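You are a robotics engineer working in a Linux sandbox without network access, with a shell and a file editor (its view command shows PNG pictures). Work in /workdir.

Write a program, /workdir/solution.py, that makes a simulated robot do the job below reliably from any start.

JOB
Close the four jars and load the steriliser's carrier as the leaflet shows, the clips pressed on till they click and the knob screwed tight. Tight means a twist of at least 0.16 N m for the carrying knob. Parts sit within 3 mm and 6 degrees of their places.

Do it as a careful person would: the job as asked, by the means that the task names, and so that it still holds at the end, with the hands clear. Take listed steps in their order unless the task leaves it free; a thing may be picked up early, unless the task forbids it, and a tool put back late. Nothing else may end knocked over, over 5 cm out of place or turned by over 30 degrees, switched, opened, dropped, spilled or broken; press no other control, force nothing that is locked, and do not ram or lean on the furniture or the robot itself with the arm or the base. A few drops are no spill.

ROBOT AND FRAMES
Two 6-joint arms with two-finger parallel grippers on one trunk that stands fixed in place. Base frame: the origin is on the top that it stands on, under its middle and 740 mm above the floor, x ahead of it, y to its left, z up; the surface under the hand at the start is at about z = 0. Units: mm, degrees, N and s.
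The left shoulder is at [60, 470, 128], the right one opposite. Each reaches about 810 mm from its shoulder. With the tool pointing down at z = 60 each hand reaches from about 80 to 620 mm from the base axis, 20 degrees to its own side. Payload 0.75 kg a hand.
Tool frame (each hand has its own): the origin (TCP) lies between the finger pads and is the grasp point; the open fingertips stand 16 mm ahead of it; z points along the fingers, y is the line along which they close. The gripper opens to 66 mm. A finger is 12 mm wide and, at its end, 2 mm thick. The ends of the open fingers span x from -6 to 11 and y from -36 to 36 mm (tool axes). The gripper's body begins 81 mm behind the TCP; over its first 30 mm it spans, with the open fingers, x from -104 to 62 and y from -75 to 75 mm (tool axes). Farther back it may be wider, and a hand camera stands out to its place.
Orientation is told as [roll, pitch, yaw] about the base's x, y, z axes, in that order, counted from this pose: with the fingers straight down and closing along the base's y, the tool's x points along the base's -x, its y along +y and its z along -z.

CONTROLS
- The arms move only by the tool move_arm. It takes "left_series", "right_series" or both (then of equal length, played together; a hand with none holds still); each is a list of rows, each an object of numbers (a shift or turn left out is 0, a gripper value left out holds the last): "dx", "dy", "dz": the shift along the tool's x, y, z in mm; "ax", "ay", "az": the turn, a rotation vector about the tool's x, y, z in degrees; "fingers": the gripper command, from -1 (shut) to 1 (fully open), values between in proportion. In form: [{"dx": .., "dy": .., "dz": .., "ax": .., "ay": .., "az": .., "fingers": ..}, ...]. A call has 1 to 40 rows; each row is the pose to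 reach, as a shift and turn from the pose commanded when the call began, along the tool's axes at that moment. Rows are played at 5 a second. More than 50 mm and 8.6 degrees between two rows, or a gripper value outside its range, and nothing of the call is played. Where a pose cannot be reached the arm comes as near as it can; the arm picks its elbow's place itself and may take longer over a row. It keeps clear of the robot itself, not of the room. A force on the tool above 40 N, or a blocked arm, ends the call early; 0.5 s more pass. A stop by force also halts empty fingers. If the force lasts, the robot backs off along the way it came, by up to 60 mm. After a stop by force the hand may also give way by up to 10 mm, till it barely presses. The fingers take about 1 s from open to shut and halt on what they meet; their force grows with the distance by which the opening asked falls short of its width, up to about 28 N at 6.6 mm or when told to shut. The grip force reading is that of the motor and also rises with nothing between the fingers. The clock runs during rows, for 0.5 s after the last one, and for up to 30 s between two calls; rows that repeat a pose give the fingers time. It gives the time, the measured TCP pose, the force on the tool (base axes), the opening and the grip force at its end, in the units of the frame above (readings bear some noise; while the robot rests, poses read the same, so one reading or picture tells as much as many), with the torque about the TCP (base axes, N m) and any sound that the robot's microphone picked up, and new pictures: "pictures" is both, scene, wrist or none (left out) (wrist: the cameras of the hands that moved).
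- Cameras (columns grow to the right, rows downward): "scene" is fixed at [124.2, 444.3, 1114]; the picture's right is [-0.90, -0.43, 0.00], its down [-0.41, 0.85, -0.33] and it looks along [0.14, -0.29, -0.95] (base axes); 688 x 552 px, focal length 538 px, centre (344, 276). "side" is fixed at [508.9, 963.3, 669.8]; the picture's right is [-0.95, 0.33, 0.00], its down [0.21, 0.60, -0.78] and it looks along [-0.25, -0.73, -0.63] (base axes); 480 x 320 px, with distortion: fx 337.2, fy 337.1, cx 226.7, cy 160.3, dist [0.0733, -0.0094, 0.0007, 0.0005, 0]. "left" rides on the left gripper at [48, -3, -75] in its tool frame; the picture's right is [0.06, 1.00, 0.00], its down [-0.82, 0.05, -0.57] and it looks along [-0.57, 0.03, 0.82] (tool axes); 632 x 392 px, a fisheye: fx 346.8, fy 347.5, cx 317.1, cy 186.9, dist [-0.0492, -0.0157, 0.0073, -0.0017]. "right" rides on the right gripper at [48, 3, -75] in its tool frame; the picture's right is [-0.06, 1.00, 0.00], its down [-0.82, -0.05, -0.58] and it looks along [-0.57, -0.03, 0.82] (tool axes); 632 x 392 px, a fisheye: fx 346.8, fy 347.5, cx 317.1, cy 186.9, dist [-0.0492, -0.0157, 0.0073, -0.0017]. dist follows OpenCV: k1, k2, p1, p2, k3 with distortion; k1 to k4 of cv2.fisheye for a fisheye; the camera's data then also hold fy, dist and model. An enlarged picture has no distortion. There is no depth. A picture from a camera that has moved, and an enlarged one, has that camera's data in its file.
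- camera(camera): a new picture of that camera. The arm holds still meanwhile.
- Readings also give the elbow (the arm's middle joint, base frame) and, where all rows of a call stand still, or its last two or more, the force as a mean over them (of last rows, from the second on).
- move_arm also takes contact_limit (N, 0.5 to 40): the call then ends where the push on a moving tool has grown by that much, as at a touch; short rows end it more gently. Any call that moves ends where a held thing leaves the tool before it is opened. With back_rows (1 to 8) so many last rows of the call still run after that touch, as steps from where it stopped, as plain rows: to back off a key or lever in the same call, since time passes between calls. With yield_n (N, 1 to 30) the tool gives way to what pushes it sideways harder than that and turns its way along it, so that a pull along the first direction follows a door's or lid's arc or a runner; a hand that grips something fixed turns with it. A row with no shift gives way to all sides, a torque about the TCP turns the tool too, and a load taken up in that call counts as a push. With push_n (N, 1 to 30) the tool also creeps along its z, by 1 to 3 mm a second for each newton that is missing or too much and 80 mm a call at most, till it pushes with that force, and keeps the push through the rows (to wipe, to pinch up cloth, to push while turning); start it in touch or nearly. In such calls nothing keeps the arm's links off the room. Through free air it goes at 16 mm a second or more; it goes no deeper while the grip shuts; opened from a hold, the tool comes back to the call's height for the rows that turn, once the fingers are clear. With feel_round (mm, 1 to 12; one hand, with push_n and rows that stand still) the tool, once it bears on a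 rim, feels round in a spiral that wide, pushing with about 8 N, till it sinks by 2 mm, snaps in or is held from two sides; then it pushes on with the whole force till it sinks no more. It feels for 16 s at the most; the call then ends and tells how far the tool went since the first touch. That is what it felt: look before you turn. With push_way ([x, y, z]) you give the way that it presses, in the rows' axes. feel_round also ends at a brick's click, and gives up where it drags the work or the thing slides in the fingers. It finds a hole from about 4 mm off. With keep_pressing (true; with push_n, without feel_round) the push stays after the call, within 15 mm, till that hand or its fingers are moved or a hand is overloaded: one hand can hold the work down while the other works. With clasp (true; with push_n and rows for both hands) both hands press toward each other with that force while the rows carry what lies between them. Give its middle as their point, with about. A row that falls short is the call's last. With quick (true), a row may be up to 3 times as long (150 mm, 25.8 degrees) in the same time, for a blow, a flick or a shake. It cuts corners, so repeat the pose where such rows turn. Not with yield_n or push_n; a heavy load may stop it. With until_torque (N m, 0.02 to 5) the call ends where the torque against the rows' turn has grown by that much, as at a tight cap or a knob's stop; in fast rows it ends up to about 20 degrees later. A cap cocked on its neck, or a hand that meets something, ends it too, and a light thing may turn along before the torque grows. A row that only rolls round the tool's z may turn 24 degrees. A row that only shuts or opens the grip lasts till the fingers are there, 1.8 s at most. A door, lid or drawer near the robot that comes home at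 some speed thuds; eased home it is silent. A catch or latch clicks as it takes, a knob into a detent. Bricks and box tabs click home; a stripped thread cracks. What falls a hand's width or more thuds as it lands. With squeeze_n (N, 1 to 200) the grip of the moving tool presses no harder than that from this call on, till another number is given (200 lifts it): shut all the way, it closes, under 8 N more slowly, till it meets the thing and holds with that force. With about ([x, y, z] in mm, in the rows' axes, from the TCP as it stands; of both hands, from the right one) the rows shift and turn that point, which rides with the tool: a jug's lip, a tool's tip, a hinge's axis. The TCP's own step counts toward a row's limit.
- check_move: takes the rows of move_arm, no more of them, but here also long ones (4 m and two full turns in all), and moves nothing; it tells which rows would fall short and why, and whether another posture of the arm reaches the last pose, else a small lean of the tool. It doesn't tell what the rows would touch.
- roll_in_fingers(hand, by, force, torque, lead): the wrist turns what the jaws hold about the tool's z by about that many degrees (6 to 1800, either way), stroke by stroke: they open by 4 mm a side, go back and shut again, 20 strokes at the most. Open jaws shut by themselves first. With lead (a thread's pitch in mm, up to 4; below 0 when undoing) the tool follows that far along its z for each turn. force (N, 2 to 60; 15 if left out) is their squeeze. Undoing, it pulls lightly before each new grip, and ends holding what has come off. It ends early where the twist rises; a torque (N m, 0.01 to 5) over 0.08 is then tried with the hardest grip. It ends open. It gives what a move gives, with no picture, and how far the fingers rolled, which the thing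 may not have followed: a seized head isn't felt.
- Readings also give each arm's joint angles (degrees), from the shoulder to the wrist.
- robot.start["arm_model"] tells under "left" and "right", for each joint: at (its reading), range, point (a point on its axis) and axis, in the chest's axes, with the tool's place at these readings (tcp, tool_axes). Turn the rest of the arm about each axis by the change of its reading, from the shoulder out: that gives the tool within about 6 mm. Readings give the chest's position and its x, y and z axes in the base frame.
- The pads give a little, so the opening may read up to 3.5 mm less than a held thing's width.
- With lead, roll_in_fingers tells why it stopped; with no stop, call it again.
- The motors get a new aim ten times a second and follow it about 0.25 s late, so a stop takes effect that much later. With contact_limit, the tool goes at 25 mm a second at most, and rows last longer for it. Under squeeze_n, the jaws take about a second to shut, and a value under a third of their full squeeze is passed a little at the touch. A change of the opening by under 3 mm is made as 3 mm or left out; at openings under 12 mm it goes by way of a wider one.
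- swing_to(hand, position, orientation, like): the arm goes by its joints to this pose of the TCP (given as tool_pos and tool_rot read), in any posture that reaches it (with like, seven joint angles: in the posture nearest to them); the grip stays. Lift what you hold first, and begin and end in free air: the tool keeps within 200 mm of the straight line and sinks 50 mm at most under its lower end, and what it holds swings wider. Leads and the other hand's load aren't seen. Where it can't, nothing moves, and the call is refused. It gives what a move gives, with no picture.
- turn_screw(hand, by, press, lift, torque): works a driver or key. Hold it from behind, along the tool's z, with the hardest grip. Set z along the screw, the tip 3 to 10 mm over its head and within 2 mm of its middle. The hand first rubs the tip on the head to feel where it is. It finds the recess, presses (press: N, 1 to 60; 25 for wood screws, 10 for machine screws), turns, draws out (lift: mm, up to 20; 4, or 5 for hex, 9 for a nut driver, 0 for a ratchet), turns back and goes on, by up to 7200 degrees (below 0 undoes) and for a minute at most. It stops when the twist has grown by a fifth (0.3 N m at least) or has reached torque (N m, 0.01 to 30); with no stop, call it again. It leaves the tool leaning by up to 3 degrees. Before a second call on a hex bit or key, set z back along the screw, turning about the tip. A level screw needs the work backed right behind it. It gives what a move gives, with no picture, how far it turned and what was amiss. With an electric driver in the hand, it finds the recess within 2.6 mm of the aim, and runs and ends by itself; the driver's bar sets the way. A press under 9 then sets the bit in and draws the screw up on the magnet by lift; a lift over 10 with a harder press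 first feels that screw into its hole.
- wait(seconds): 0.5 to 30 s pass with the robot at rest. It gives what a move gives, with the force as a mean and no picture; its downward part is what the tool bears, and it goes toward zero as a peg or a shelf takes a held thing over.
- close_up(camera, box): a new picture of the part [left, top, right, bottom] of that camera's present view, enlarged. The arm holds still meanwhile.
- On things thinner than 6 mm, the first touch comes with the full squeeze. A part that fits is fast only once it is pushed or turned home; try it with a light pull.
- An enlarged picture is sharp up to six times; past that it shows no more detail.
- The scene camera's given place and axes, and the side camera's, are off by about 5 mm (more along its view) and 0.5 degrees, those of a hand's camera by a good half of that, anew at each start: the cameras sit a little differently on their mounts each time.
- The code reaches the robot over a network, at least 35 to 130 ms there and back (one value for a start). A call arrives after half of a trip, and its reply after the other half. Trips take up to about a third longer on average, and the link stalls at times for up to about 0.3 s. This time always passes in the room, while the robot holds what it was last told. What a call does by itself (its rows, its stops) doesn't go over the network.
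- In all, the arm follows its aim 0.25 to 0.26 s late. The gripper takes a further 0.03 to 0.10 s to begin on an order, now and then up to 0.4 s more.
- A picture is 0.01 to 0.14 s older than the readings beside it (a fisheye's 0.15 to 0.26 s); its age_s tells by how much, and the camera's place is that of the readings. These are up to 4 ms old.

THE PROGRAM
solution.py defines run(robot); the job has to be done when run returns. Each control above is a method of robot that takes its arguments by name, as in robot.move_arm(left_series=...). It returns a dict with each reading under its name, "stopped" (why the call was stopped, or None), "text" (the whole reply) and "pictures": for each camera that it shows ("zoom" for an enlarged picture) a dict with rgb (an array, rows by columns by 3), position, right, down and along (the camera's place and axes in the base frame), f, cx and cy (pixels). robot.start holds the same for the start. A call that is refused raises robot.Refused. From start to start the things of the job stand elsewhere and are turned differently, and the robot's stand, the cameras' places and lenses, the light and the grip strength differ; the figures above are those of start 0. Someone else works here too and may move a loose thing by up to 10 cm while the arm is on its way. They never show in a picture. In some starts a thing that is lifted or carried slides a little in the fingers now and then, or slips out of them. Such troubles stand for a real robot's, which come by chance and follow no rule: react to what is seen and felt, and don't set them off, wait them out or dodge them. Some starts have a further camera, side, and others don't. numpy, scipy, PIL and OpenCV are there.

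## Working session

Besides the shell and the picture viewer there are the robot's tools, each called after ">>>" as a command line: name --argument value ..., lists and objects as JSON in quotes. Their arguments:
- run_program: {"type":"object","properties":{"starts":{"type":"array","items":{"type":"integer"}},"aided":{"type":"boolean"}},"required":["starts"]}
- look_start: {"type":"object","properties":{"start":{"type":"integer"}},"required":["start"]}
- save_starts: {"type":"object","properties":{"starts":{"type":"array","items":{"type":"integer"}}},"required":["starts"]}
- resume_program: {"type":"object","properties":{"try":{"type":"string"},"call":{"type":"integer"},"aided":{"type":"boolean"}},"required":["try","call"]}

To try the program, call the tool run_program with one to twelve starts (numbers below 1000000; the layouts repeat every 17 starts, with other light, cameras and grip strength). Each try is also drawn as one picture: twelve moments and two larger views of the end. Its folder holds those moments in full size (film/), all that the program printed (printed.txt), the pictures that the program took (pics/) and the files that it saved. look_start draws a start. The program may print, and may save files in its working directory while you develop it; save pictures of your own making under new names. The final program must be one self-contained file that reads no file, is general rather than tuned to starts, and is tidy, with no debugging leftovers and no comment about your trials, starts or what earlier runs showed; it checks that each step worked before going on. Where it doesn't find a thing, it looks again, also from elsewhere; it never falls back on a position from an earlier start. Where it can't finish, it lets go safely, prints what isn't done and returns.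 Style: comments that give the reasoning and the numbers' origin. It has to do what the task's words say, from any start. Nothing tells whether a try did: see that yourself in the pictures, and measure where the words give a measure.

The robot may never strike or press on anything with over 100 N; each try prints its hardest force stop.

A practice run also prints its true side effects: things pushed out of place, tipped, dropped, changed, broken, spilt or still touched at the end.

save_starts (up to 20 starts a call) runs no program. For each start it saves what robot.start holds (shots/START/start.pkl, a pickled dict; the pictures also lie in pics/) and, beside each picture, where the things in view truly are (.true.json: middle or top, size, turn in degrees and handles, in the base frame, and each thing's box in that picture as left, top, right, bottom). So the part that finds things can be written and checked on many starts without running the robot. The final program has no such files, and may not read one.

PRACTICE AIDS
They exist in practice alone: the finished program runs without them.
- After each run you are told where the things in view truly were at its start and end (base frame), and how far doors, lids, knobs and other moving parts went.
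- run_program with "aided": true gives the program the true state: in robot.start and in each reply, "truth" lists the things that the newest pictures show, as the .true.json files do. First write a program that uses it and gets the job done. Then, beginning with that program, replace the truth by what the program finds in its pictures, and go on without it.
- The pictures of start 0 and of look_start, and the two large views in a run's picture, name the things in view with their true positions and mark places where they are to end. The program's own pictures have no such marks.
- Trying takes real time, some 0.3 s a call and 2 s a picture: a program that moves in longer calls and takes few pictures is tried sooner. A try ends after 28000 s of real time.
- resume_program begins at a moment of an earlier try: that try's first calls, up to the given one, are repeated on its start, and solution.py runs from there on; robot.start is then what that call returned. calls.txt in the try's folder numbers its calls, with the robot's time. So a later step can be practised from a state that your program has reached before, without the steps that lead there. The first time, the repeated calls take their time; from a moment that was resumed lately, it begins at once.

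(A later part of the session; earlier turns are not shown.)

```bash
cd /workdir; cat src/a_geometry.py src/b_camera.py src/c_arm.py
```

```text
"""Close four preserving jars and load the steriliser's carrier.

Units are mm, degrees and N. A pose is a 4 x 4 matrix; most helpers also take stacks of poses.
The world frame is the robot's base frame, with z = 0 on the table.
"""
import copy
import functools
import itertools

import cv2
import numpy as np
from scipy import ndimage, optimize
from scipy.spatial.transform import Rotation


class Trouble(Exception):
    """A step did not go as planned; the caller looks again and retries."""


class Lost(Trouble):
    """A thing is not where it was thought to be."""

    def __init__(self, thing):
        super().__init__(f"the {thing.kind.name} is not where it was")
        self.thing = thing


# ---------------------------------------------------------------------------------------------
# Geometry
# ---------------------------------------------------------------------------------------------

def turn(axis, angle):
    """The pose that turns about the axis 'x', 'y' or 'z'."""
    angle = np.radians(angle)
    i, j = {"x": (1, 2), "y": (2, 0), "z": (0, 1)}[axis]
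    pose = np.tile(np.eye(4), np.shape(angle) + (1, 1))
    pose[..., i, i] = pose[..., j, j] = np.cos(angle)
    pose[..., j, i] = np.sin(angle)
    pose[..., i, j] = -np.sin(angle)
    return pose


def shift(x=0.0, y=0.0, z=0.0):
    offset = np.stack(np.broadcast_arrays(x, y, z), -1)
    pose = np.tile(np.eye(4), offset.shape[:-1] + (1, 1))
    pose[..., :3, 3] = offset
    return pose


def to_pose(six):
    """The pose of a shift and a rotation vector, six numbers in all."""
    six = np.asarray(six, float)
    pose = shift(six[..., 0], six[..., 1], six[..., 2])
    turns = Rotation.from_rotvec(np.radians(six[..., 3:]).reshape(-1, 3)).as_matrix()
    pose[..., :3, :3] = turns.reshape(six.shape[:-1] + (3, 3))
    return pose


def to_six(pose):
    turns = Rotation.from_matrix(pose[..., :3, :3].reshape(-1, 3, 3)).as_rotvec(degrees=True)
    return np.concatenate([pose[..., :3, 3], turns.reshape(pose.shape[:-2] + (3,))], -1)


def inverse(pose):
    return np.linalg.inv(pose)


def apply(pose, points):
    """Points (n x 3) carried by a pose, or by each pose of a stack."""
    return np.asarray(points, float) @ np.swapaxes(pose[..., :3, :3], -1, -2) + pose[..., None, :3, 3]


def nudge(pose, six):
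    """The pose shifted along, and turned in place about, the axes of its parent frame."""
    step = to_pose(six)
    moved = step @ pose
    moved[..., :3, 3] = pose[..., :3, 3] + step[..., :3, 3]
    return moved


def gap(pose, start):
    """The six numbers with which nudge() takes start to pose."""
    step = pose @ inverse(start)
    step[..., :3, 3] = pose[..., :3, 3] - start[..., :3, 3]
    return to_six(step)


def length(vectors):
    return np.linalg.norm(vectors, axis=-1)


def unit(vectors):
    return vectors / (length(vectors)[..., None] + 1e-12)


def wrap(angle, period=360.0):
    return (angle + period / 2) % period - period / 2


def bearing(vector):
    return np.degrees(np.arctan2(vector[..., 1], vector[..., 0]))


def lean(pose):
    """The angle between a pose's z axis and the vertical."""
    return np.degrees(np.arccos(np.clip(pose[..., 2, 2], -1, 1)))


def grid(*axes):
    """All combinations of the given values, one in each row."""
    return np.stack(np.meshgrid(*axes, indexing="ij"), -1).reshape(-1, len(axes)).astype(float)


# ---------------------------------------------------------------------------------------------
# Cameras
# ---------------------------------------------------------------------------------------------

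class View:
    """One picture with its lens and its pose (x right, y down, z along the view)."""

    def __init__(self, picture):
        self.rgb = np.ascontiguousarray(picture["rgb"])
        self.pose = shift(*picture["position"])
        axes = np.transpose([picture["right"], picture["down"], picture["along"]])
        self.pose[:3, :3] = Rotation.from_matrix(axes).as_matrix()
        self.focal = np.array([picture["f"], picture.get("fy", picture["f"])], float)
        self.centre = np.array([picture["cx"], picture["cy"]], float)
        self.fisheye = picture["dist"] if picture.get("model") == "fisheye" else None
        self.hidden = np.zeros(self.rgb.shape[:2], bool)    # pixels that show the robot itself
        self.layers = {}

    def layer(self, name, make):
        """An image worked out from the picture, made only once."""
        if name not in self.layers:
            self.layers[name] = make()
        return self.layers[name]

    @property
    def colours(self):
        return self.layer("colours", lambda: self.rgb.astype(np.float32))

    @property
    def eye(self):
        return self.pose[:3, 3]

    @property
    def size(self):
        return np.array(self.rgb.shape[1::-1])

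    def at(self, pose):
        """The same picture, taken to have been shot from another pose."""
        other = copy.copy(self)
        other.pose, other.layers = pose, dict(self.layers)
        return other

    def scale(self, pose):
        """Pixels per mm at this place."""
        return self.focal[0] / length(pose[:3, 3] - self.eye)

    def bend(self, angle):
        """The fisheye's radius, in focal lengths, for a ray at this angle (radians)."""
        return angle * np.polyval([*self.fisheye[::-1], 1.0], angle * angle)

    def pixels(self, points):
        local = (np.asarray(points, float) - self.eye) @ self.pose[:3, :3]
        if self.fisheye is None:
            flat = local[..., :2] / np.maximum(local[..., 2:], 1e-3)
        else:
            # The lens polynomial holds only a little beyond the picture's corners (1.15 rad).
            angle = np.arctan2(length(local[..., :2]), local[..., 2])
            radius = np.where(angle < 1.3, self.bend(angle), angle)
            flat = unit(local[..., :2]) * radius[..., None]
        return flat * self.focal + self.centre

    def rays(self, pixels):
        flat = (np.asarray(pixels, float) - self.centre) / self.focal
        if self.fisheye is not None:
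            radius = angle = length(flat)[..., None] + 1e-9
            for _ in range(8):
                angle = angle * radius / self.bend(angle)
            flat = unit(flat) * np.tan(angle)
        return unit(np.concatenate([flat, np.ones_like(flat[..., :1])], -1)) @ self.pose[:3, :3].T

    def on_level(self, pixels, height):
        """Where the rays of these pixels meet the level plane at this height."""
        rays = self.rays(pixels)
        return self.eye + rays * (height - self.eye[2]) / np.minimum(rays[..., 2:], -1e-3)

    def shows(self, pixels, border=3):
        """Which pixels lie in the picture and not on the robot."""
        inside = np.all((pixels >= border) & (pixels < self.size - 1 - border), -1)
        return inside & ~self.sample(self.hidden, pixels)

    def sample(self, image, pixels):
        cells = np.clip(np.rint(pixels), 0, self.size - 1).astype(int)
        return image[cells[..., 1], cells[..., 0]]

    def hide(self, points, margin):
        """Mark the convex hull of these points, widened by margin pixels, as robot."""
        hull = cv2.convexHull(np.clip(self.pixels(points), -2e4, 2e4).astype(np.int32))
        mask = self.hidden.astype(np.uint8)
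        cv2.fillConvexPoly(mask, hull, 1)
        cv2.polylines(mask, [hull], True, 1, max(1, int(2 * margin)))
        self.hidden = mask > 0

    def box_round(self, points, margin, aspect):
        """A close-up box of this width-to-height ratio that holds the points, as far as it can."""
        pixels = np.clip(self.pixels(points), 0, self.size)
        low, high = pixels.min(0) - margin, pixels.max(0) + margin
        # Enlarging more than six times shows no more detail.
        width = max(high[0] - low[0], (high[1] - low[1]) * aspect, self.size[0] / 6)
        span = np.minimum([width, width / aspect], self.size)
        low = np.clip((low + high - span) / 2, 0, self.size - span)
        return [int(v) for v in (*low, *(low + span))]


# ---------------------------------------------------------------------------------------------
# Arms
# ---------------------------------------------------------------------------------------------

# Link lengths and joint ranges as robot.start["arm_model"] gives them. Joints are counted here so
# that both arms share one chain; MIRROR turns them into the left arm's readings.
SHOULDERS = {"left": shift(60, 470, 128), "right": shift(60, -470, 128)}
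MIRROR = {"left": np.array([-1, 1, 1, -1, 1, -1]), "right": np.ones(6)}
ELBOW_OFFSET, UPPER_ARM, FOREARM, HAND_LENGTH = 59.55, 300.0, 300.0, 200.0
FINGERS_DOWN = turn("y", 180)       # the tool pose that reads as roll = pitch = yaw = 0
FULL_OPENING = 66.0

# The joints are kept some degrees inside their ranges, which leaves room for the lead of the aim.
# The elbow is also kept from stretching out and the wrist from straightening, where a small move
# of the tool takes a large one of the joints.
JOINT_LOW = np.array([-165, -95, 26, -160, 14, -166])
JOINT_HIGH = np.array([165, 64, 168, 160, 120, 166])

STIFFNESS = np.array([1.5, 4.6, 4.2, 1.5, 3.0, 1.5])    # N m per degree, from pressing on the table

# Rough link masses (kg). They only give the shape of the gravity load; its effect is learnt.
UPPER_ARM_MASS, FOREARM_MASS, HAND_MASS = 0.8, 0.95, 1.1


def chain(joints):
    """The poses of the upper arm, forearm and tool, seen from the shoulder."""
    q = np.moveaxis(np.asarray(joints, float), -1, 0)
    upper = turn("z", q[0]) @ turn("y", q[1])
    fore = upper @ shift(ELBOW_OFFSET, 0, UPPER_ARM) @ turn("y", q[2] - 90)
    wrist = fore @ shift(FOREARM) @ turn("x", q[3]) @ turn("y", q[4]) @ turn("x", q[5])
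    return upper, fore, wrist @ shift(HAND_LENGTH) @ turn("y", 90)


def solve_chain(tool):
    """The joints, elbow up and wrist bent down, for tool poses seen from the shoulder.

    Out of reach the elbow comes out straight, which JOINT_LOW rules out.
    """
    wrist = tool[..., :3, 3] - HAND_LENGTH * tool[..., :3, 2]
    upper = np.hypot(ELBOW_OFFSET, UPPER_ARM)
    crank = np.arctan2(ELBOW_OFFSET, UPPER_ARM)
    bend = np.arccos(np.clip((length(wrist) ** 2 - upper ** 2 - FOREARM ** 2) / (2 * upper * FOREARM), -1, 1))
    rise = (np.arctan2(length(wrist[..., :2]), wrist[..., 2])
            - np.arctan2(FOREARM * np.sin(bend), upper + FOREARM * np.cos(bend)))
    waist, shoulder, elbow = bearing(wrist), np.degrees(rise - crank), np.degrees(bend + crank)
    rest = turn("y", 90 - shoulder - elbow) @ turn("z", -waist) @ tool @ turn("y", -90)
    hand = np.degrees([np.arctan2(rest[..., 1, 0], -rest[..., 2, 0]),
                       np.arccos(np.clip(rest[..., 0, 0], -1, 1)),
                       np.arctan2(rest[..., 0, 1], rest[..., 0, 2])])
    return np.stack([waist, shoulder, elbow, *hand], -1)


def gravity_load(joints):
    """The torque (N m) that the arm's own weight puts on each joint."""
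    upper, fore, tool = chain(joints)
    elbow, wrist = fore[..., :3, 3], tool[..., :3, 3] - HAND_LENGTH * tool[..., :3, 2]
    hand = wrist + 0.42 * HAND_LENGTH * tool[..., :3, 2]
    forearm = 0.4 * elbow + 0.6 * wrist
    on_wrist = HAND_MASS * (hand - wrist)
    on_elbow = HAND_MASS * (hand - elbow) + FOREARM_MASS * (forearm - elbow)
    on_shoulder = HAND_MASS * hand + FOREARM_MASS * forearm + UPPER_ARM_MASS * 0.7 * elbow
    pitch_axis = (fore @ turn("x", np.asarray(joints)[..., 3]))[..., :3, 1]
    levers = [(on_shoulder, upper[..., :3, 1]), (on_elbow, upper[..., :3, 1]),
              (on_wrist, fore[..., :3, 0]), (on_wrist, pitch_axis)]
    loads = [np.sum(np.cross(lever, [0, 0, -9.81e-3]) * axis, -1) for lever, axis in levers]
    return np.stack([0 * loads[0], *loads, 0 * loads[0]], -1)


def jacobian(joints):
    """The tool's shift and turn (rows) for one degree of each joint (columns)."""
    return gap(chain(joints + 0.01 * np.eye(6))[2], chain(joints)[2]).T / 0.01


def resample(path, pace, gentle=False):
    """A path of joints in even steps of the tool, with short ones at its ends if gentle."""
    tools = chain(path)[2]
    steps = gap(tools[1:], tools[:-1])
    # A row may be 50 mm or 8.6 degrees long, so a degree counts for 5.8 mm.
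    way = np.cumsum([0, *np.maximum(length(steps[:, :3]), 5.8 * length(steps[:, 3:])) + 1e-6])
    ends = [0.2, 0.55] if gentle and way[-1] > 3 * pace else []
    marks = np.cumsum([0, *ends, *np.ones(int(way[-1] / pace - 2 * sum(ends)) + 1), *ends[::-1]])
    return np.transpose([np.interp(marks / marks[-1], way / way[-1], joint) for joint in path.T])


class Lead:
    """How far each joint's aim must lie beyond the place where the joint is to come to rest.

    A soft joint hangs under its load and stops short by its friction, which grows with the load
    and depends on the side that it comes from. A Kalman filter learns these three parts, and a
    fourth that holds only nearby, from every free move.
    """

    # Rows that are repeated scatter by this much at the tool (mm and degrees).
    SCATTER = np.array([0.8, 0.8, 1.4, 0.2, 0.2, 0.15])

    def __init__(self):
        # First guesses, from stepping each joint to and fro.
        self.weights = grid([0], [0.15] * 6, [0], [0])
        self.weights[1:3] = [-0.1, 0.3, 0.04, 0], [-0.09, 0.15, 0.04, 0]
        self.weights[3:5, 0] = -0.45, -0.25
        self.doubt = np.diag(np.tile([0.08, 0.12, 0.04, 0.1], 6) ** 2)

    @staticmethod
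    def terms(joints, sides):
        load = gravity_load(joints)
        return np.stack([load, sides, sides * np.abs(load), np.ones_like(load)], -1)

    def expect(self, joints, sides):
        return np.sum(self.terms(joints, sides) * self.weights, -1)

    def learn(self, joints, sides, lead, travel, scatter=1.0):
        drift = min(0.01 + 0.003 * travel, 0.08)
        self.doubt += np.diag(np.tile([0, drift / 5, 0, drift], 6) ** 2)
        moved = sides != 0
        terms = (np.eye(6)[:, :, None] * self.terms(joints, sides)).reshape(6, 24)[moved]
        scatter = (np.linalg.pinv(jacobian(joints)) * self.SCATTER * scatter)[moved]
        noise = scatter @ scatter.T + 0.03 ** 2 * np.eye(len(scatter))
        gain = self.doubt @ terms.T @ np.linalg.inv(terms @ self.doubt @ terms.T + noise)
        self.weights += (gain @ (lead[moved] - terms @ self.weights.ravel())).reshape(6, 4)
        self.doubt -= gain @ terms @ self.doubt


class Arm:
    """One arm with its hand camera. Joints are always those that the motors read."""

    # The readings' error, found by calibration: an offset and a flex under load (degrees per N m)
    # for each joint, then shift and turn of the shoulder and of the camera on the hand.
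    OFFSET, FLEX, BASE, MOUNT = slice(0, 6), slice(6, 12), slice(12, 18), slice(18, 24)
    # What this make of arm has in common, and how far one arm may differ from that.
    USUAL = np.array([0, -0.1, 0.25, 0, 0, 0, 0, 0, -0.06, -0.08, -0.02, 0, *[0] * 12])
    SPREAD = np.array([1, 0.6, 0.6, 3, 3, 3, 0.01, 0.03, 0.07, 0.07, 0.07, 0.01,
                       10, 10, 2, 0.3, 0.3, 0.3, 3, 3, 3, 0.35, 0.35, 0.35])

    def __init__(self, robot, side):
        self.robot, self.side = robot, side
        self.lens = View(robot.start["pictures"][side])
        self.mount = inverse(self.read_pose(robot.start)) @ self.lens.pose
        self.errors = self.USUAL.copy()
        self.lead = Lead()
        self.aim = None         # the commanded joints; None while they are not known
        self.goal = None        # the joints at which it was last to settle
        self.take(robot.start)

    # ----- where the arm is

    def read_pose(self, reply):
        pose = shift(*reply[self.side + "_tool_pos"])
        pose[:3, :3] = Rotation.from_euler("xyz", reply[self.side + "_tool_rot"], degrees=True).as_matrix()
        return pose @ FINGERS_DOWN

    def read_joints(self, pose):
        return solve_chain(inverse(SHOULDERS[self.side]) @ pose)

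    def take(self, reply):
        self.reply = reply
        self.joints = self.read_joints(self.read_pose(reply))
        self.opening = reply[self.side + "_grip_width"]

    def links(self, joints, errors=None):
        """The true poses of the upper arm, forearm and tool for these joint readings."""
        errors = self.errors if errors is None else errors
        true = joints + errors[..., self.OFFSET] + errors[..., self.FLEX] * gravity_load(joints)
        base = SHOULDERS[self.side] @ to_pose(errors[..., self.BASE])
        return [base @ link for link in chain(true)]

    def tool(self, joints=None):
        return self.links(self.joints if joints is None else joints)[2]

    def camera(self, joints, errors=None):
        errors = self.errors if errors is None else errors
        return self.links(joints, errors)[2] @ nudge(self.mount, errors[..., self.MOUNT])

    def solve(self, tool):
        """The joint readings at which the tool truly has this pose."""
        base = SHOULDERS[self.side] @ to_pose(self.errors[self.BASE])
        joints = solve_chain(inverse(base) @ tool) - self.errors[self.OFFSET]
        return joints - self.errors[self.FLEX] * gravity_load(joints)

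    @staticmethod
    def allows(joints):
        return np.all((joints >= JOINT_LOW) & (joints <= JOINT_HIGH), -1)

    def without_fingers(self, view, opening):
        levels = [16, -20, -58]
        spans = np.transpose([*finger_outline(opening, levels), levels])
        corners = np.vstack([grid(span[:2], span[2:4], span[4:]) for span in spans])
        view = view.at(self.camera(self.joints))
        for side in (1, -1):
            view.hide(apply(self.tool(), corners * [1, side, 1]), 0.02 * view.focal[0])
        return view

    def picture(self, points=None, margin=25):
        """An enlarged picture of these points, or else the whole view, with the fingers masked."""
        if points is None:
            shot = self.robot.camera(camera=self.side)["pictures"][self.side]
        else:
            box = self.lens.at(self.camera(self.joints)).box_round(points, margin, 1.0)
            shot = self.robot.close_up(camera=self.side, box=box)["pictures"]["zoom"]
        return self.without_fingers(View(shot), self.opening)

    # ----- moving

    def swing(self, aim):
        """Set the joints' aims outright. Rows meet their pose only to about 1 mm; this repeats to 0.3."""
        pose = SHOULDERS[self.side] @ chain(aim)[2]
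        angles = Rotation.from_matrix((pose @ FINGERS_DOWN)[:3, :3]).as_euler("xyz", degrees=True)
        like = np.insert(aim * MIRROR[self.side], 2, 0.0)
        try:
            self.take(self.robot.swing_to(hand=self.side, position=pose[:3, 3].tolist(),
                                          orientation=angles.tolist(), like=like.tolist()))
        except self.robot.Refused:
            if self.aim is None:
                raise
            self.send(resample(np.array([self.aim, aim]), 6)[1:])
        self.aim = None if self.reply["stopped"] else aim
        return self.reply["stopped"]

    def anchor(self):
        """Make the commanded pose known: rows are relative to it, and a stop changes it."""
        aim = self.joints + self.lead.expect(self.joints, np.zeros(6))
        self.swing(aim)
        self.aim = aim

    def send(self, aims, fingers=None, **options):
        """Play one row for each aim. Tells why the robot stopped early, if it did."""
        tools = chain(np.vstack([self.aim, aims]))[2]
        rows = [dict(zip(("dx", "dy", "dz", "ax", "ay", "az"), row.tolist()))
                for row in to_six(inverse(tools[0]) @ tools[1:])]
        if fingers is not None:
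            rows = [dict(row, fingers=fingers) for row in rows]
        self.take(self.robot.move_arm(**{self.side + "_series": rows}, **options))
        self.aim = None if self.reply["stopped"] else aims[-1]
        return self.reply["stopped"]

    def follow(self, path, pace=40.0, learn=True, **options):
        """Run along a path of joints, at about pace mm a row, with each joint's lead added."""
        if self.aim is None:
            self.anchor()
        path = resample(np.vstack([self.joints, path]), pace, gentle=True)
        sides = np.zeros_like(path)
        for i in range(1, len(path)):
            # A joint that has next to no way left is not worth turning back.
            needed = np.abs(path[i - 1:] - path[i - 1]).max(0) > 0.05
            sides[i] = np.where(needed, np.sign(path[i] - path[i - 1]), sides[i - 1])
        aims = np.vstack([self.aim, (path + self.lead.expect(path, sides))[1:]])
        # Where a joint turns back its lead jumps, which can make a row too long.
        aims = np.vstack([resample(aims[i:i + 2], 47)[1:] for i in range(len(aims) - 1)] + [aims[-1]])
        # Calls are short enough for their turn to stay under half a circle.
        for part in np.array_split(aims, (len(aims) - 1) // 22 + 1):
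            if self.send(part, **options):
                return self.reply["stopped"]
        if learn:
            # Only a joint that has come a fair way from one side shows its friction.
            sides = sides[-1] * (np.abs(path[-4:] - path[-1]).max(0) > 0.25)
            self.lead.learn(self.joints, sides, self.aim - self.joints, np.abs(path[-1] - path[0]).sum())
        return None

    def go(self, path, pace=40.0):
        """Follow a path through free air."""
        stopped = self.follow(path, pace)
        if stopped:
            raise Trouble(f"the {self.side} arm was stopped: {stopped}")

    def line(self, tool):
        """The joints along the straight line from the tool's present pose to this one."""
        start = self.tool()
        return self.solve(nudge(start, np.linspace(0, 1, 9)[1:, None] * gap(tool, start)))

    def settle(self, tool, point, away, within, tries=6):
        """Bring a point that rides with the tool to its place, coming from the direction away.

        Tiny corrections are lost in the joints' friction, so each try backs every joint off by
        about half a degree and comes in afresh, with the lead learnt from the try before.
        """
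        self.goal = self.solve(tool)
        back = self.solve(nudge(tool, [*(7 * away), 0, 0, 0])) - self.goal
        back[[0, 3]] = 0.4, -0.6    # waist and forearm roll, in the senses that cancel at the tool
        back = np.copysign(np.maximum(np.abs(back), 0.4), back)
        for done in range(tries):
            for joints in (self.goal + back, self.goal):
                way = joints - self.joints
                if self.swing(joints + self.lead.expect(joints, np.sign(way))):
                    raise Trouble(f"the {self.side} arm was stopped: {self.reply['stopped']}")
                self.lead.learn(self.joints, np.sign(way) * (np.abs(way) > 0.2), self.aim - self.joints,
                                np.abs(way).sum(), 0.4)
            log('  settle',self.miss(tool, point))  # DEV
            if length(self.miss(tool, point) / within) < 1 + 0.12 * done:
                break

    def advance(self, tool):
        """Go on the way that the arm has settled, with the same leads."""
        goal, self.goal = self.goal, self.solve(tool)
        return self.swing(self.aim + self.goal - goal)

    def bear_down(self, force):
        """Add this much (N) to the downward push. Only aiming lower would push outward as well."""
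        torques = -force * jacobian(self.joints)[2] * np.degrees(1e-3)
        return self.swing(self.aim + torques / STIFFNESS)

    def roll(self, by, pace, **options):
        """Turn the last joint alone, by pace degrees a row."""
        angles = np.linspace(0, by, int(abs(by) / pace) + 2)[1:]
        return self.send(self.aim + angles[:, None] * np.eye(6)[5], **options)

    def miss(self, tool, point):
        """How far a point that rides with the tool is from where this pose would have it."""
        return (apply(self.tool(), [point]) - apply(tool, [point]))[0]

    def set_fingers(self, opening, squeeze=200):
        if self.aim is None:
            self.anchor()
        self.send(np.tile(self.aim, (3, 1)), float(2 * opening / FULL_OPENING - 1), squeeze_n=squeeze)
```

```bash
cd /workdir; cat src/d_room.py src/e_edges.py src/f_shapes.py
```

```text
# ---------------------------------------------------------------------------------------------
# Keeping clear of things
# ---------------------------------------------------------------------------------------------

def block(x, y, top, radius=0.0, half=(0.0, 0.0), yaw=0.0):
    """An obstacle that stands on the table: a rectangle widened by a radius, up to a height."""
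    return np.array([x, y, yaw, *half, radius, top], float)


# The trunk's pole and foot and the arms' feet, measured in the scene pictures.
ROBOT_BLOCKS = [block(0, 0, 1200, 25), block(0, 0, 60, 55)] + [
    part for y in (470, -470) for part in (block(60, y, 25, 105), block(60, y, 165, 65))]


def finger_outline(opening, levels):
    """For each level (tool z) the finger's span in x and its inner and outer y.

    Measured in close-ups that one hand took of the other: the fingers are wedges whose inner
    faces part by 4 degrees toward the hand.
    """
    half = opening / 2
    return (np.interp(levels, [-58, -40, 16], [-26, -18.7, -1.7]),
            np.interp(levels, [-58, -20, 16], [29, 16, 8.2]),
            half + np.interp(levels, [-80, 16], [7, 0]),
            half + np.interp(levels, [-60, -20, 16], [28, 15.2, 1.85]))


def hand_balls(opening):
    """Balls (x, y, z, radius) in the tool frame that cover the hand, margin included.

    The margin grows from the fingertips, which the hand camera guides, to the hand's body.
    """
    levels = np.array([16, 9, 0, -10, -22, -34, -46, -58, -70])
    balls = [grid(np.linspace(left, right, 3 if z > -5 else 5), [-outer, -inner, inner, outer], z,
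                  np.interp(z, [-58, 16], [3.5, 0.8]))
             for z, left, right, inner, outer in zip(levels, *finger_outline(opening, levels))]
    balls += [grid([-18, 0, 18], np.linspace(-66, 66, 9), [-92], [15]),        # the fingers' rail
              grid([34, 50], [0], [-85], [17]),                                # the camera
              grid([-101, -88, -72], [-11, 11], [-110, -132], [18]),           # the box opposite it
              grid([0], [0], [-135, -165, -200], [48])]                        # motor and wrist
    return np.vstack(balls)


def carried(pose, balls):
    """Balls taken along by a pose, or by each pose of a stack."""
    centres = apply(pose, balls[:, :3])
    return np.concatenate([centres, np.broadcast_to(balls[:, 3:], centres.shape[:-1] + (1,))], -1)


def beside(x, y, obstacle):
    """How far these places are from a block, seen from above; below 0 inside it."""
    middle_x, middle_y, yaw, half_x, half_y, rounding, _ = obstacle
    cos, sin = np.cos(np.radians(yaw)), np.sin(np.radians(yaw))
    u = np.abs(cos * (x - middle_x) + sin * (y - middle_y)) - half_x
    v = np.abs(cos * (y - middle_y) - sin * (x - middle_x)) - half_y
    return np.hypot(np.maximum(u, 0), np.maximum(v, 0)) + np.minimum(np.maximum(u, v), 0) - rounding


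def clearance(balls, blocks, enough=40.0):
    """The least gap between each set of balls and the blocks or the table, up to enough."""
    x, y, z, radius = np.moveaxis(balls, -1, 0)
    gaps = np.minimum(z - radius, enough)
    for obstacle in blocks:
        middle_x, middle_y, _, half_x, half_y, rounding, top = obstacle
        span = np.hypot(half_x, half_y) + rounding + enough + radius.max(initial=0)
        if x.size and x.min() - span < middle_x < x.max() + span and y.min() - span < middle_y < y.max() + span:
            near = (z - radius < top + enough) & (np.abs(x - middle_x) < span) & (np.abs(y - middle_y) < span)
            aside, above = beside(x[near], y[near], obstacle), z[near] - top
            outside = np.hypot(np.maximum(aside, 0), np.maximum(above, 0))
            gaps[near] = np.minimum(gaps[near], outside + np.minimum(np.maximum(aside, above), 0) - radius[near])
    return gaps.min(-1)


def arm_clearance(arm, joints, balls, blocks, enough=40.0):
    """The clearance of the forearm, and of balls that ride with the tool, at each posture."""
    _, fore, tool = arm.links(joints)
    forearm = grid(np.linspace(0, 270, 10), [0], [0], [38])
    return clearance(np.concatenate([carried(tool, balls), carried(fore, forearm)], -2), blocks, enough)


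def travel(joints):
    """The length of a joint move, in steps of 2 degrees of the arm or 6 of the wrist."""
    return np.max(np.abs(joints) / [2, 2, 2, 6, 6, 6], -1)


def between(*postures):
    return np.vstack([np.linspace(a, b, int(travel(b - a)) + 2)[1:] for a, b in zip(postures, postures[1:])])


def lowest(tool, balls):
    return np.min(apply(tool, balls[:, :3])[..., 2] - balls[:, 3], -1)


def ways_out(arm, joints, balls):
    """The posture itself, and others that are lifted to various heights, drawn in and swung aside."""
    height, reach, aside = grid([110, 175, 225, 280], [600, 380], [0, -8, 8]).T
    tool = arm.tool(joints)
    rise = np.maximum(height - lowest(tool, balls), 0)
    wrist = tool[:3, 3] - HAND_LENGTH * tool[:3, 2] - SHOULDERS[arm.side][:3, 3]
    room = np.minimum(reach, np.sqrt(np.maximum(595 ** 2 - (wrist[2] + rise) ** 2, 1)))     # 595: the elbow's limit
    pull = wrist[:2, None] * (np.minimum(1, room / length(wrist[:2])) - 1)
    lifted = arm.solve(shift(*pull, rise) @ tool)
    lifted[np.abs(lifted - joints)[:, [3, 5]].max(1) > 60, 3:] = joints[3:]     # rather than flip the wrist
    lifted[:, 0] += aside
    return np.vstack([joints, np.clip(lifted, JOINT_LOW, JOINT_HIGH)])


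def route(arm, goal, balls, blocks):
    """A path to the goal posture: straight if that is free, else up, across and down."""
    ends = np.array([arm.joints, goal])
    tips, floors, gaps = arm.tool(ends)[:, :3, 3], lowest(arm.tool(ends), balls), arm_clearance(arm, ends, balls, blocks)

    def risk(path):
        # On the way the arm trails its path by a centimetre or two, so it needs 28 mm, and it stays
        # above a jar's height in case one has been moved. Near the ends it only has to gain room.
        tools = arm.tool(path)
        far = length(tools[..., None, :3, 3] - tips)
        need = np.minimum(28, np.min(gaps + 0.15 * far, -1) - 1)
        short = (need - arm_clearance(arm, path, balls, blocks)) / np.maximum(need, 2)
        low = np.minimum(95, np.min(floors + 0.6 * far, -1) - 25) - lowest(tools, balls)
        return np.where(short.max(-1) < 0.7, 60 * short.max(-1).clip(0) + low.max(-1).clip(0), np.inf)

    if risk(between(*ends)) == 0:
        return between(*ends)
    outs, ins = (ways_out(arm, end, balls) for end in ends)
    out_costs, in_costs = (travel(ways - end) + risk(np.linspace(end, ways, 16, axis=1))
                           for end, ways in zip(ends, (outs, ins)))
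    bounds = out_costs[:, None] + travel(outs[:, None] - ins) + in_costs
    best, least = None, np.inf
    for i, j in zip(*np.unravel_index(np.argsort(bounds, None), bounds.shape)):
        if bounds[i, j] >= least:
            break
        cost = bounds[i, j] + risk(between(outs[i], ins[j]))
        if cost < least:
            best, least = between(ends[0], outs[i], ins[j], goal), cost
    if best is None:
        raise Trouble(f"no free way for the {arm.side} arm")
    return best


# ---------------------------------------------------------------------------------------------
# Finding a shape's pose by its edges
# ---------------------------------------------------------------------------------------------
# A shape is a table of samples along its edges. A row holds the point, the edge's direction, the
# normals of the two faces that meet there, and how much the sample counts when none, one or both
# of these faces look at the camera.
POINT, ALONG, FACE_A, FACE_B, COUNTS = (slice(i, i + 3) for i in range(0, 15, 3))
SHARP, SOFT, OUTLINE, HOLLOW, GLASS, UNSEEN = (
    (0, 1, 1), (0, 1, 0.4), (0, 1, 0), (0, 0, 0.5), (0.4, 1, 0.7), (0, 0, 0))


def edge(start, end, face_a, face_b, counts, step=2.5):
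    start, end = np.array(start, float), np.array(end, float)
    parts = max(1, round(length(end - start) / step))
    return np.array([[*(start + (end - start) * (i + 0.5) / parts), *unit(end - start), *face_a, *face_b, *counts]
                     for i in range(parts)])


def moved(pose, edges):
    """The samples carried by a pose, or a copy of them for each pose of a stack."""
    vectors = edges[:, :12].reshape(-1, 3) @ np.swapaxes(pose[..., :3, :3], -1, -2)
    vectors[..., ::4, :] += pose[..., None, :3, 3]
    vectors = vectors.reshape(-1, 12)
    return np.hstack([vectors, np.tile(edges[:, COUNTS], (len(vectors) // len(edges), 1))])


def lathe(*profile, step=2.5):
    """A round body; its profile of (radius, height, counts) runs up the outside and down the inside."""
    corners = np.array([[radius, 0, height] for radius, height, _ in profile], float)
    faces = unit(np.cross([0, 1, 0], np.diff(corners, axis=0)))
    edges = []
    for corner, (_, _, counts), below, above in zip(corners[1:], profile[1:], faces, faces[1:]):
        if any(counts):
            angles = np.linspace(0, 360, max(16, round(2 * np.pi * corner[0] / step)), endpoint=False)
            edges.append(moved(turn("z", angles), np.array([[*corner, 0, 1, 0, *below, *above, *counts]])))
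    # A smooth side has an edge only where it turns away from the camera.
    for start, end, face, (_, _, counts) in zip(corners, corners[1:], faces, profile[1:]):
        if face[0] > 0.7 and length(end - start) > 3 and any(counts):
            halves = apply(turn("z", [-5, 5]), [face])[:, 0]
            edges.append(moved(turn("z", np.arange(0, 360, 10)), edge(start, end, *halves, OUTLINE, step)))
    return np.vstack(edges)


def prism(corners, low, high, counts=SHARP, step=2.5):
    """A polygon, given anticlockwise, drawn out from one height to another."""
    corners = np.array(corners, float)
    ahead = np.roll(corners, -1, 0)
    faces = unit(np.cross(np.pad(ahead - corners, [(0, 0), (0, 1)]), [0, 0, 1]))
    edges = []
    for a, b, face, before in zip(corners, ahead, faces, np.roll(faces, 1, 0)):
        edges += [edge([*a, z], [*b, z], face, [0, 0, up], counts, step) for z, up in ((low, -1), (high, 1))]
        bend = np.cross(before, face)[2]
        edges.append(edge([*a, low], [*a, high], before, face,
                          counts if bend > 0.5 else OUTLINE if bend > 0 else HOLLOW if bend < -0.5 else UNSEEN, step))
    return np.vstack(edges)


def cuboid(left, right, front, back, low, high, counts=SHARP, step=2.5):
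    return prism([(left, front), (right, front), (right, back), (left, back)], low, high, counts, step)


def unobstructed(points, eye, pillars):
    """Which points the eye sees past these upright cylinders (x, y, radius, top)."""
    free = np.ones(len(points), bool)
    sight = eye - points
    for x, y, radius, top in pillars:
        offset = [x, y] - points[:, :2]
        below_top = np.clip((top - points[:, 2]) / np.maximum(sight[:, 2], 1e-6), 0, 1)
        nearest = np.clip(np.sum(offset * sight[:, :2], 1) / (length(sight[:, :2]) ** 2 + 1e-6), 0, below_top)
        free &= (below_top == 0) | (length(offset - nearest[:, None] * sight[:, :2]) > radius)
    return free


class Shape:
    """The edges of a thing. With a tone, a measure of its colour, only rises of that tone count."""

    def __init__(self, *edges, tone=None):
        self.edges = np.vstack(edges)
        self.tone = tone

    def outline(self, view, pose, pillars=()):
        """The samples that face the camera, how much each counts, and which of them nothing hides."""
        sight = apply(inverse(pose), [view.eye]) - self.edges[:, POINT]
        facing = sum(np.sum(sight * self.edges[:, face], 1) > 0 for face in (FACE_A, FACE_B))
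        counts = np.choose(facing, self.edges[:, COUNTS].T)
        edges, counts = self.edges[counts > 0], counts[counts > 0]
        points = apply(pose, edges[:, POINT])
        return edges, counts, view.shows(view.pixels(points)) & unobstructed(points, view.eye, pillars)

    def image(self, view):
        return view.layer(self.tone, lambda: cv2.GaussianBlur(
            view.colours if self.tone is None else self.tone(view.colours).astype(np.float32), (0, 0), 0.6))


def project(view, poses, edges):
    """Each sample's pixel, and the direction in the picture that leads out across its edge."""
    pixels, ahead, outward = (view.pixels(apply(poses, edges[:, POINT] + 0.1 * way))
                              for way in (0, edges[:, ALONG], edges[:, FACE_A] + edges[:, FACE_B]))
    across = unit(ahead - pixels)[..., ::-1] * [1, -1]
    return pixels, across * np.copysign(1, np.sum(across * (outward - pixels), -1))[..., None]


def nearest_edges(image, pixels, across, width):
    """How far across each sample the likeliest edge lies (pixels), and how steep it is."""
    steps = np.arange(-round(5 * width) - 3, round(5 * width) + 4) / 2
    aside = np.array([-1.5, 0, 1.5])[:, None, None, None] * (across[:, None, ::-1] * [1, -1])
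    places = (pixels[:, None] + steps[:, None] * across[:, None] + aside).astype(np.float32)
    strips = [cv2.remap(image, strip, None, cv2.INTER_CUBIC, borderMode=cv2.BORDER_REPLICATE) for strip in places]
    profile = sum(strips) / 3
    slope, lengthwise = profile[:, :-2] - profile[:, 2:], (strips[2] - strips[0])[:, 1:-1] / 3
    slope, lengthwise = ((length(slope), length(lengthwise)) if image.ndim == 3
                         else (np.maximum(slope, 0), np.abs(lengthwise)))
    slope = np.sqrt(np.maximum(slope ** 2 - (2 * lengthwise) ** 2, 0))     # drops edges over 27 degrees askew
    before, here, after = slope[:, :-2], slope[:, 1:-1], slope[:, 2:]
    peaks = np.sqrt(here) * ((here > before) & (here >= after)) * np.exp(-0.5 * (steps[2:-2] / width) ** 2)
    best = np.arange(len(pixels)), peaks.argmax(1)
    between_steps = 0.25 * (before - after)[best] / np.minimum((before + after - 2 * here)[best], -1e-6)
    return steps[2:-2][best[1]] + np.clip(between_steps, -0.25, 0.25), here[best] * (peaks[best] > 0)


class Fit:
    """The pose, close to a first guess, at which a shape's edges lie on those in the views.

    doubt holds the guess's six standard deviations, or, in columns, the ways in which it may be
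    wrong. score is the share of the samples in sight that lie on an edge; seen is the share of all
    samples that are in sight; weight is the inverse covariance that the pictures alone give;
    change is how far the edges lie from those of the guess, in pixels.
    """

    FAINT, CLEAR = 1.2, 6.0     # steepness (grey levels per pixel) of picture noise and of a sure edge
    SCATTER = 0.1               # pixels; what is left of the errors when all samples are averaged

    def __init__(self, shape, views, guess, doubt, start=None, widths=(3, 2, 1.4, 1, 1), pillars=()):
        modes = np.diag(doubt) if np.ndim(doubt) == 1 else doubt
        self.pose = guess if start is None else start
        amounts = np.linalg.lstsq(modes, gap(self.pose, guess), rcond=None)[0]
        for width in widths:
            slopes, misses, steep, counts, total = map(np.concatenate, zip(
                *(self.compare(shape, view, width, pillars) for view in views)))
            sure = np.clip((steep - self.FAINT) / (self.CLEAR - self.FAINT), 0, 1) ** 0.5
            step = np.zeros(len(amounts))
            for _ in range(4):
                left = misses - slopes @ modes @ step
                weights = counts * sure / (1 + (2 * left / width) ** 2) / (total.mean() * (width * self.SCATTER) ** 2)
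                self.weight = slopes.T * weights @ slopes
                step = np.linalg.solve(modes.T @ self.weight @ modes + np.eye(len(step)),
                                       modes.T @ (slopes.T @ (weights * misses)) - amounts)
            amounts += step
            self.pose = nudge(guess, modes @ amounts)
        self.score = np.sum(counts * sure * np.exp(-0.5 * (left / widths[-1]) ** 2)) / max(counts.sum(), 1e-6)
        self.seen = counts.sum() / total.sum()
        self.change = np.sqrt(np.sum(weights * (slopes @ modes @ amounts) ** 2) / max(weights.sum(), 1e-9))

    def compare(self, shape, view, width, pillars):
        edges, counts, free = shape.outline(view, self.pose, pillars)
        pixels, across = project(view, self.pose, edges)
        nudged = view.pixels(apply(nudge(self.pose, 0.01 * np.eye(6)), edges[:, POINT]))
        slopes = np.sum((nudged - pixels) * across, -1).T / 0.01
        misses, steep = nearest_edges(shape.image(view), np.clip(pixels, -9, 9999), across, width)
        return slopes, misses, steep, counts * free, [counts.sum()]


def edge_field(image, hidden, blur):
    """At each pixel, the edges nearby as a vector; colour edges have no sign, so their angle is doubled."""
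    image = cv2.GaussianBlur(image, (0, 0), max(0.5, blur / 3))
    right, down = (cv2.Sobel(image, cv2.CV_32F, *order, scale=max(1, blur / 2) / 8) for order in ((1, 0), (0, 1)))
    if image.ndim == 3:
        dot = functools.partial(np.einsum, "ijk,ijk->ij")
        field = np.dstack([dot(right, right) - dot(down, down), 2 * dot(right, down)])
        field /= length(field)[..., None] + (0.6 * Fit.CLEAR) ** 2
    else:
        field = -np.dstack([right, down])
        field /= length(field)[..., None] + Fit.CLEAR
    return cv2.GaussianBlur(field * ~hidden[..., None], (0, 0), blur)


def scan(shape, view, guesses, shifts, step, keep, pillars):
    """Try each guess at each shift, which lie step mm apart, and give the best few poses."""
    blur = max(1.0, round(1.1 * step * view.scale(guesses[0])) / 2)
    image = shape.image(view)
    field = view.layer((shape.tone, blur), lambda: edge_field(image, view.hidden, blur))
    scores = []
    for guess in guesses:
        edges, counts, _ = shape.outline(view, guess)
        few = np.random.default_rng(0).permutation(len(edges))[:220]
        points = apply(guess, edges[few, POINT])
        counts = counts[few] * unobstructed(points, view.eye, pillars) / counts[few].sum()
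        right, down = project(view, guess, edges[few])[1].T
        expected = [right * right - down * down, 2 * right * down] if image.ndim == 3 else [right, down]
        places = view.pixels(points + shifts[:, None]).astype(np.float32)
        found = cv2.remap(field, places, None, cv2.INTER_LINEAR)
        scores.append(found.reshape(len(shifts), -1) @ (np.transpose(expected) * counts[:, None]).ravel())
    poses = (shift(*shifts.T) @ np.array(guesses)[:, None]).reshape(-1, 4, 4)
    order = np.argsort(-np.ravel(scores))[:400]
    marks = apply(poses[order], shape.edges[::len(shape.edges) // 12, POINT])
    best = []
    for i in range(len(order)):
        if len(best) < keep and all(length(marks[i] - marks[j]).max() > 2.1 * step for j in best):
            best.append(i)
    return poses[order[best]]


def locate(shape, view, guesses, doubt, spread, step, plane=np.eye(3), keep=3, pillars=(), centred=False):
    """The best fit within spread mm of the guesses, along the first two columns of plane.

    The doubt is counted from the first guess if centred, else from each pose that the scan finds.
    """
    span = np.arange(-round(spread / step), round(spread / step) + 1) * step
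    scale = view.scale(guesses[0])
    last = max(1.0, 0.3 * scale)    # the shapes are true to about 0.3 mm
    widths = [*np.geomspace(max(0.8 * step * scale, 2 * last), last, 5), last]
    fits = [Fit(shape, [view], guesses[0] if centred else start, doubt, start, widths, pillars)
            for start in scan(shape, view, guesses, grid(span, span, [0]) @ plane.T, step, keep, pillars)]
    return max(fits, key=lambda fit: fit.score)


def about(point, pose, doubt):
    """The ways in which a pose may be wrong, if it turns about this point and not its origin."""
    return gap(shift(*point) @ to_pose(0.01 * np.diag(doubt)) @ shift(*-np.asarray(point)) @ pose, pose).T / 0.01


# ---------------------------------------------------------------------------------------------
# The things, as measured in close-ups from many sides
# ---------------------------------------------------------------------------------------------

def darkness(colours):
    return -np.minimum(colours.mean(-1), 110)


def finger_shape(opening):
    """The three edges of each finger that the hand camera sees against the background."""
    (left, *_, tip_left), (_, right, _, tip_right), (inner, *_, tip_inner), (_, outer, _, tip_outer) = (
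        finger_outline(opening, [-40, -20, 0, 16]))
    lines = [([tip_right - 1, tip_inner, 16], [tip_left + 1, tip_inner, 16], [0, -1, 1]),
             ([tip_left, tip_inner, 16], [left, inner, -40], [-1, -1, 0]),
             ([tip_right, tip_outer, 16], [right, outer, -20], [1, 1, 0])]
    return Shape(*(edge(*(np.multiply(v, [1, side, 1]) for v in (start, end, out, out)), (1, 1, 1), step=1.5)
                   for start, end, out in lines for side in (1, -1)), tone=darkness)


# The carrier's frame has the thermometer's tube on its y axis. Its tray stands on feet, 6 mm high.
RING_RADIUS, RING_TOP, TUBE_Y, TUBE_TOP = 66.05, 26.0, 88.05, 62.1
FLOOR, JAR_FOOT, WASHER_TOP, STUD_TOP = 9.0, 12.0, 135.0, 147.0
CARRIER_SHAPE = Shape(
    lathe((0, 6, UNSEEN), (107, 6, (0, 0.3, 0)), (107, 22, SHARP), (102.9, 22, SHARP), (102.9, FLOOR, UNSEEN), step=6),
    moved(turn("z", [45, 135, 225, 315]) @ shift(RING_RADIUS),
          lathe((29.8, FLOOR, UNSEEN), (29.8, RING_TOP, SHARP), (27.9, RING_TOP, SHARP), (27.9, FLOOR, HOLLOW),
                (0, FLOOR, UNSEEN), step=4)),
    moved(shift(0, TUBE_Y), lathe((11.2, RING_TOP, UNSEEN), (11.2, TUBE_TOP, SHARP), (9.65, TUBE_TOP, SHARP),
                                  (9.65, FLOOR, UNSEEN), step=2)),
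    lathe((3.95, 46, UNSEEN), (3.95, 121, OUTLINE), (3.95, 122, UNSEEN), step=5),
    lathe((0, 132, UNSEEN), (9, 132, OUTLINE), (9, 134.4, SOFT), (3.9, WASHER_TOP, UNSEEN), (3.9, 146, OUTLINE),
          (3, STUD_TOP, SOFT), (0, STUD_TOP, UNSEEN), step=1.5))


def orangeness(colours):
    """High on a seal, and about nothing on wood, steel and glass."""
    return colours @ np.float32([1.0, -1.6, 0.6])


def greenness(colours):
    """Clear glass hardly differs in brightness from what lies behind it, but it tints it green."""
    tint = cv2.GaussianBlur(colours @ np.float32([-0.3, 1, -0.7]) / (colours[..., 1] + 10), (0, 0), 0.8)
    return np.clip(1200 * (tint - np.median(tint[::4, ::4])), -70, 150)


def brightness(colours):
    return colours[..., 0]


def warmth(colours):
    return colours @ np.float32([1.5, 0.0, -1.5])


# Round things have their origin in the middle of their underside.
JAR_SHAPE = Shape(lathe(
    (0, 0, UNSEEN), (24, 0, (0, 0.6, 0)), (25.7, 2.5, (0, 0.6, 0)), (25.7, 68, (0, 0.1, 0)), (28.6, 72, OUTLINE),
    (28.6, 77, OUTLINE), (0, 77, UNSEEN)), tone=greenness)
# From close above, the thin wall hardly shows and the fruit's edges mislead; the flange is plain.
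FLANGE_SHAPE = Shape(lathe((0, 72, UNSEEN), (28.6, 72, OUTLINE), (28.6, 77, OUTLINE), (0, 77, UNSEEN), step=1.5),
                     tone=greenness)
LID_SHAPE = Shape(lathe(
    (0, 0, UNSEEN), (15.5, 0, (0.4, 0.4, 0.4)), (18.2, 6.9, (0.3, 0.3, 0.3)), (28.5, 6.9, (0.2, 1, 0.2)),
    (28.5, 15.4, (0, 1, 0.2)), (27, 17, (0, 1, 0.3)), (0, 17, UNSEEN)))
KNOB_SHAPE = Shape(lathe(
    (0, 0, UNSEEN), (11.7, 0, (0, 0.3, 0)), (11.7, 13, UNSEEN), (17.2, 15.6, OUTLINE), (18, 28.7, OUTLINE),
    (17.5, 30.4, OUTLINE), (15, 32, OUTLINE), (0, 32, UNSEEN), step=1.5), tone=darkness)
THERMOMETER_SHAPE = Shape(
    lathe((7.3, 55, UNSEEN), (7.3, 163, OUTLINE), (7.3, 164, UNSEEN), step=4),
    lathe((0, 166.6, UNSEEN), (8.3, 166.6, OUTLINE), (8.3, 184, SOFT), (0, 184, UNSEEN), step=1.5))


def seal_shape():
    """The ring, with its tab along x."""
    ring = lathe((23.1, 0.4, UNSEEN), (28.6, 0.4, OUTLINE), (28.6, 2.8, OUTLINE), (23.1, 2.8, OUTLINE),
                 (23.1, 0.4, OUTLINE), (28.6, 0.4, UNSEEN))
    tab = cuboid(26, 39.3, -5, 5, 1, 2.4, OUTLINE, step=0.8)
    return Shape(ring[(ring[:, 0] < 25) | (np.abs(ring[:, 1]) > 6)], tab[tab[:, 0] > 29.5], tone=orangeness)


def clip_shape():
    """The bar along x with its origin under the middle, the legs below and the block on top."""
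    leg = [(29.8, 0), (29.8, -17), (32.8, -23.4), (34, -23.4), (32.4, 1.6)]
    band = prism(leg + [(-x, z) for x, z in leg[::-1]], -7, 7, SOFT, step=2)
    top = cuboid(-13.1, 13.1, -6.8, 6.8, 1.6, 10.4, SOFT, step=1.5)
    return Shape(moved(turn("x", 90), band), top[top[:, 2] > 2])


def stand_shape():
    body = cuboid(-28, 28, -28, 28, 5, 45, SOFT)
    return Shape(cuboid(-39.8, 39.8, -39.8, 39.8, 1, 5, OUTLINE), body[body[:, 2] > 5.1],
                 lathe((12, 45, UNSEEN), (8, 45, SOFT), (8, 30, UNSEEN)))


RACK_SHAPE = Shape(cuboid(-40, 40, -166, 166, 0, 5, OUTLINE, step=5), tone=warmth)
# An A3 sheet that leans back by 30 degrees; its origin is the middle of its lower edge.
LEAFLET_SHAPE = Shape(moved(turn("y", 30), cuboid(0, 1, -210, 210, 0, 301, OUTLINE, step=8)), tone=brightness)
```

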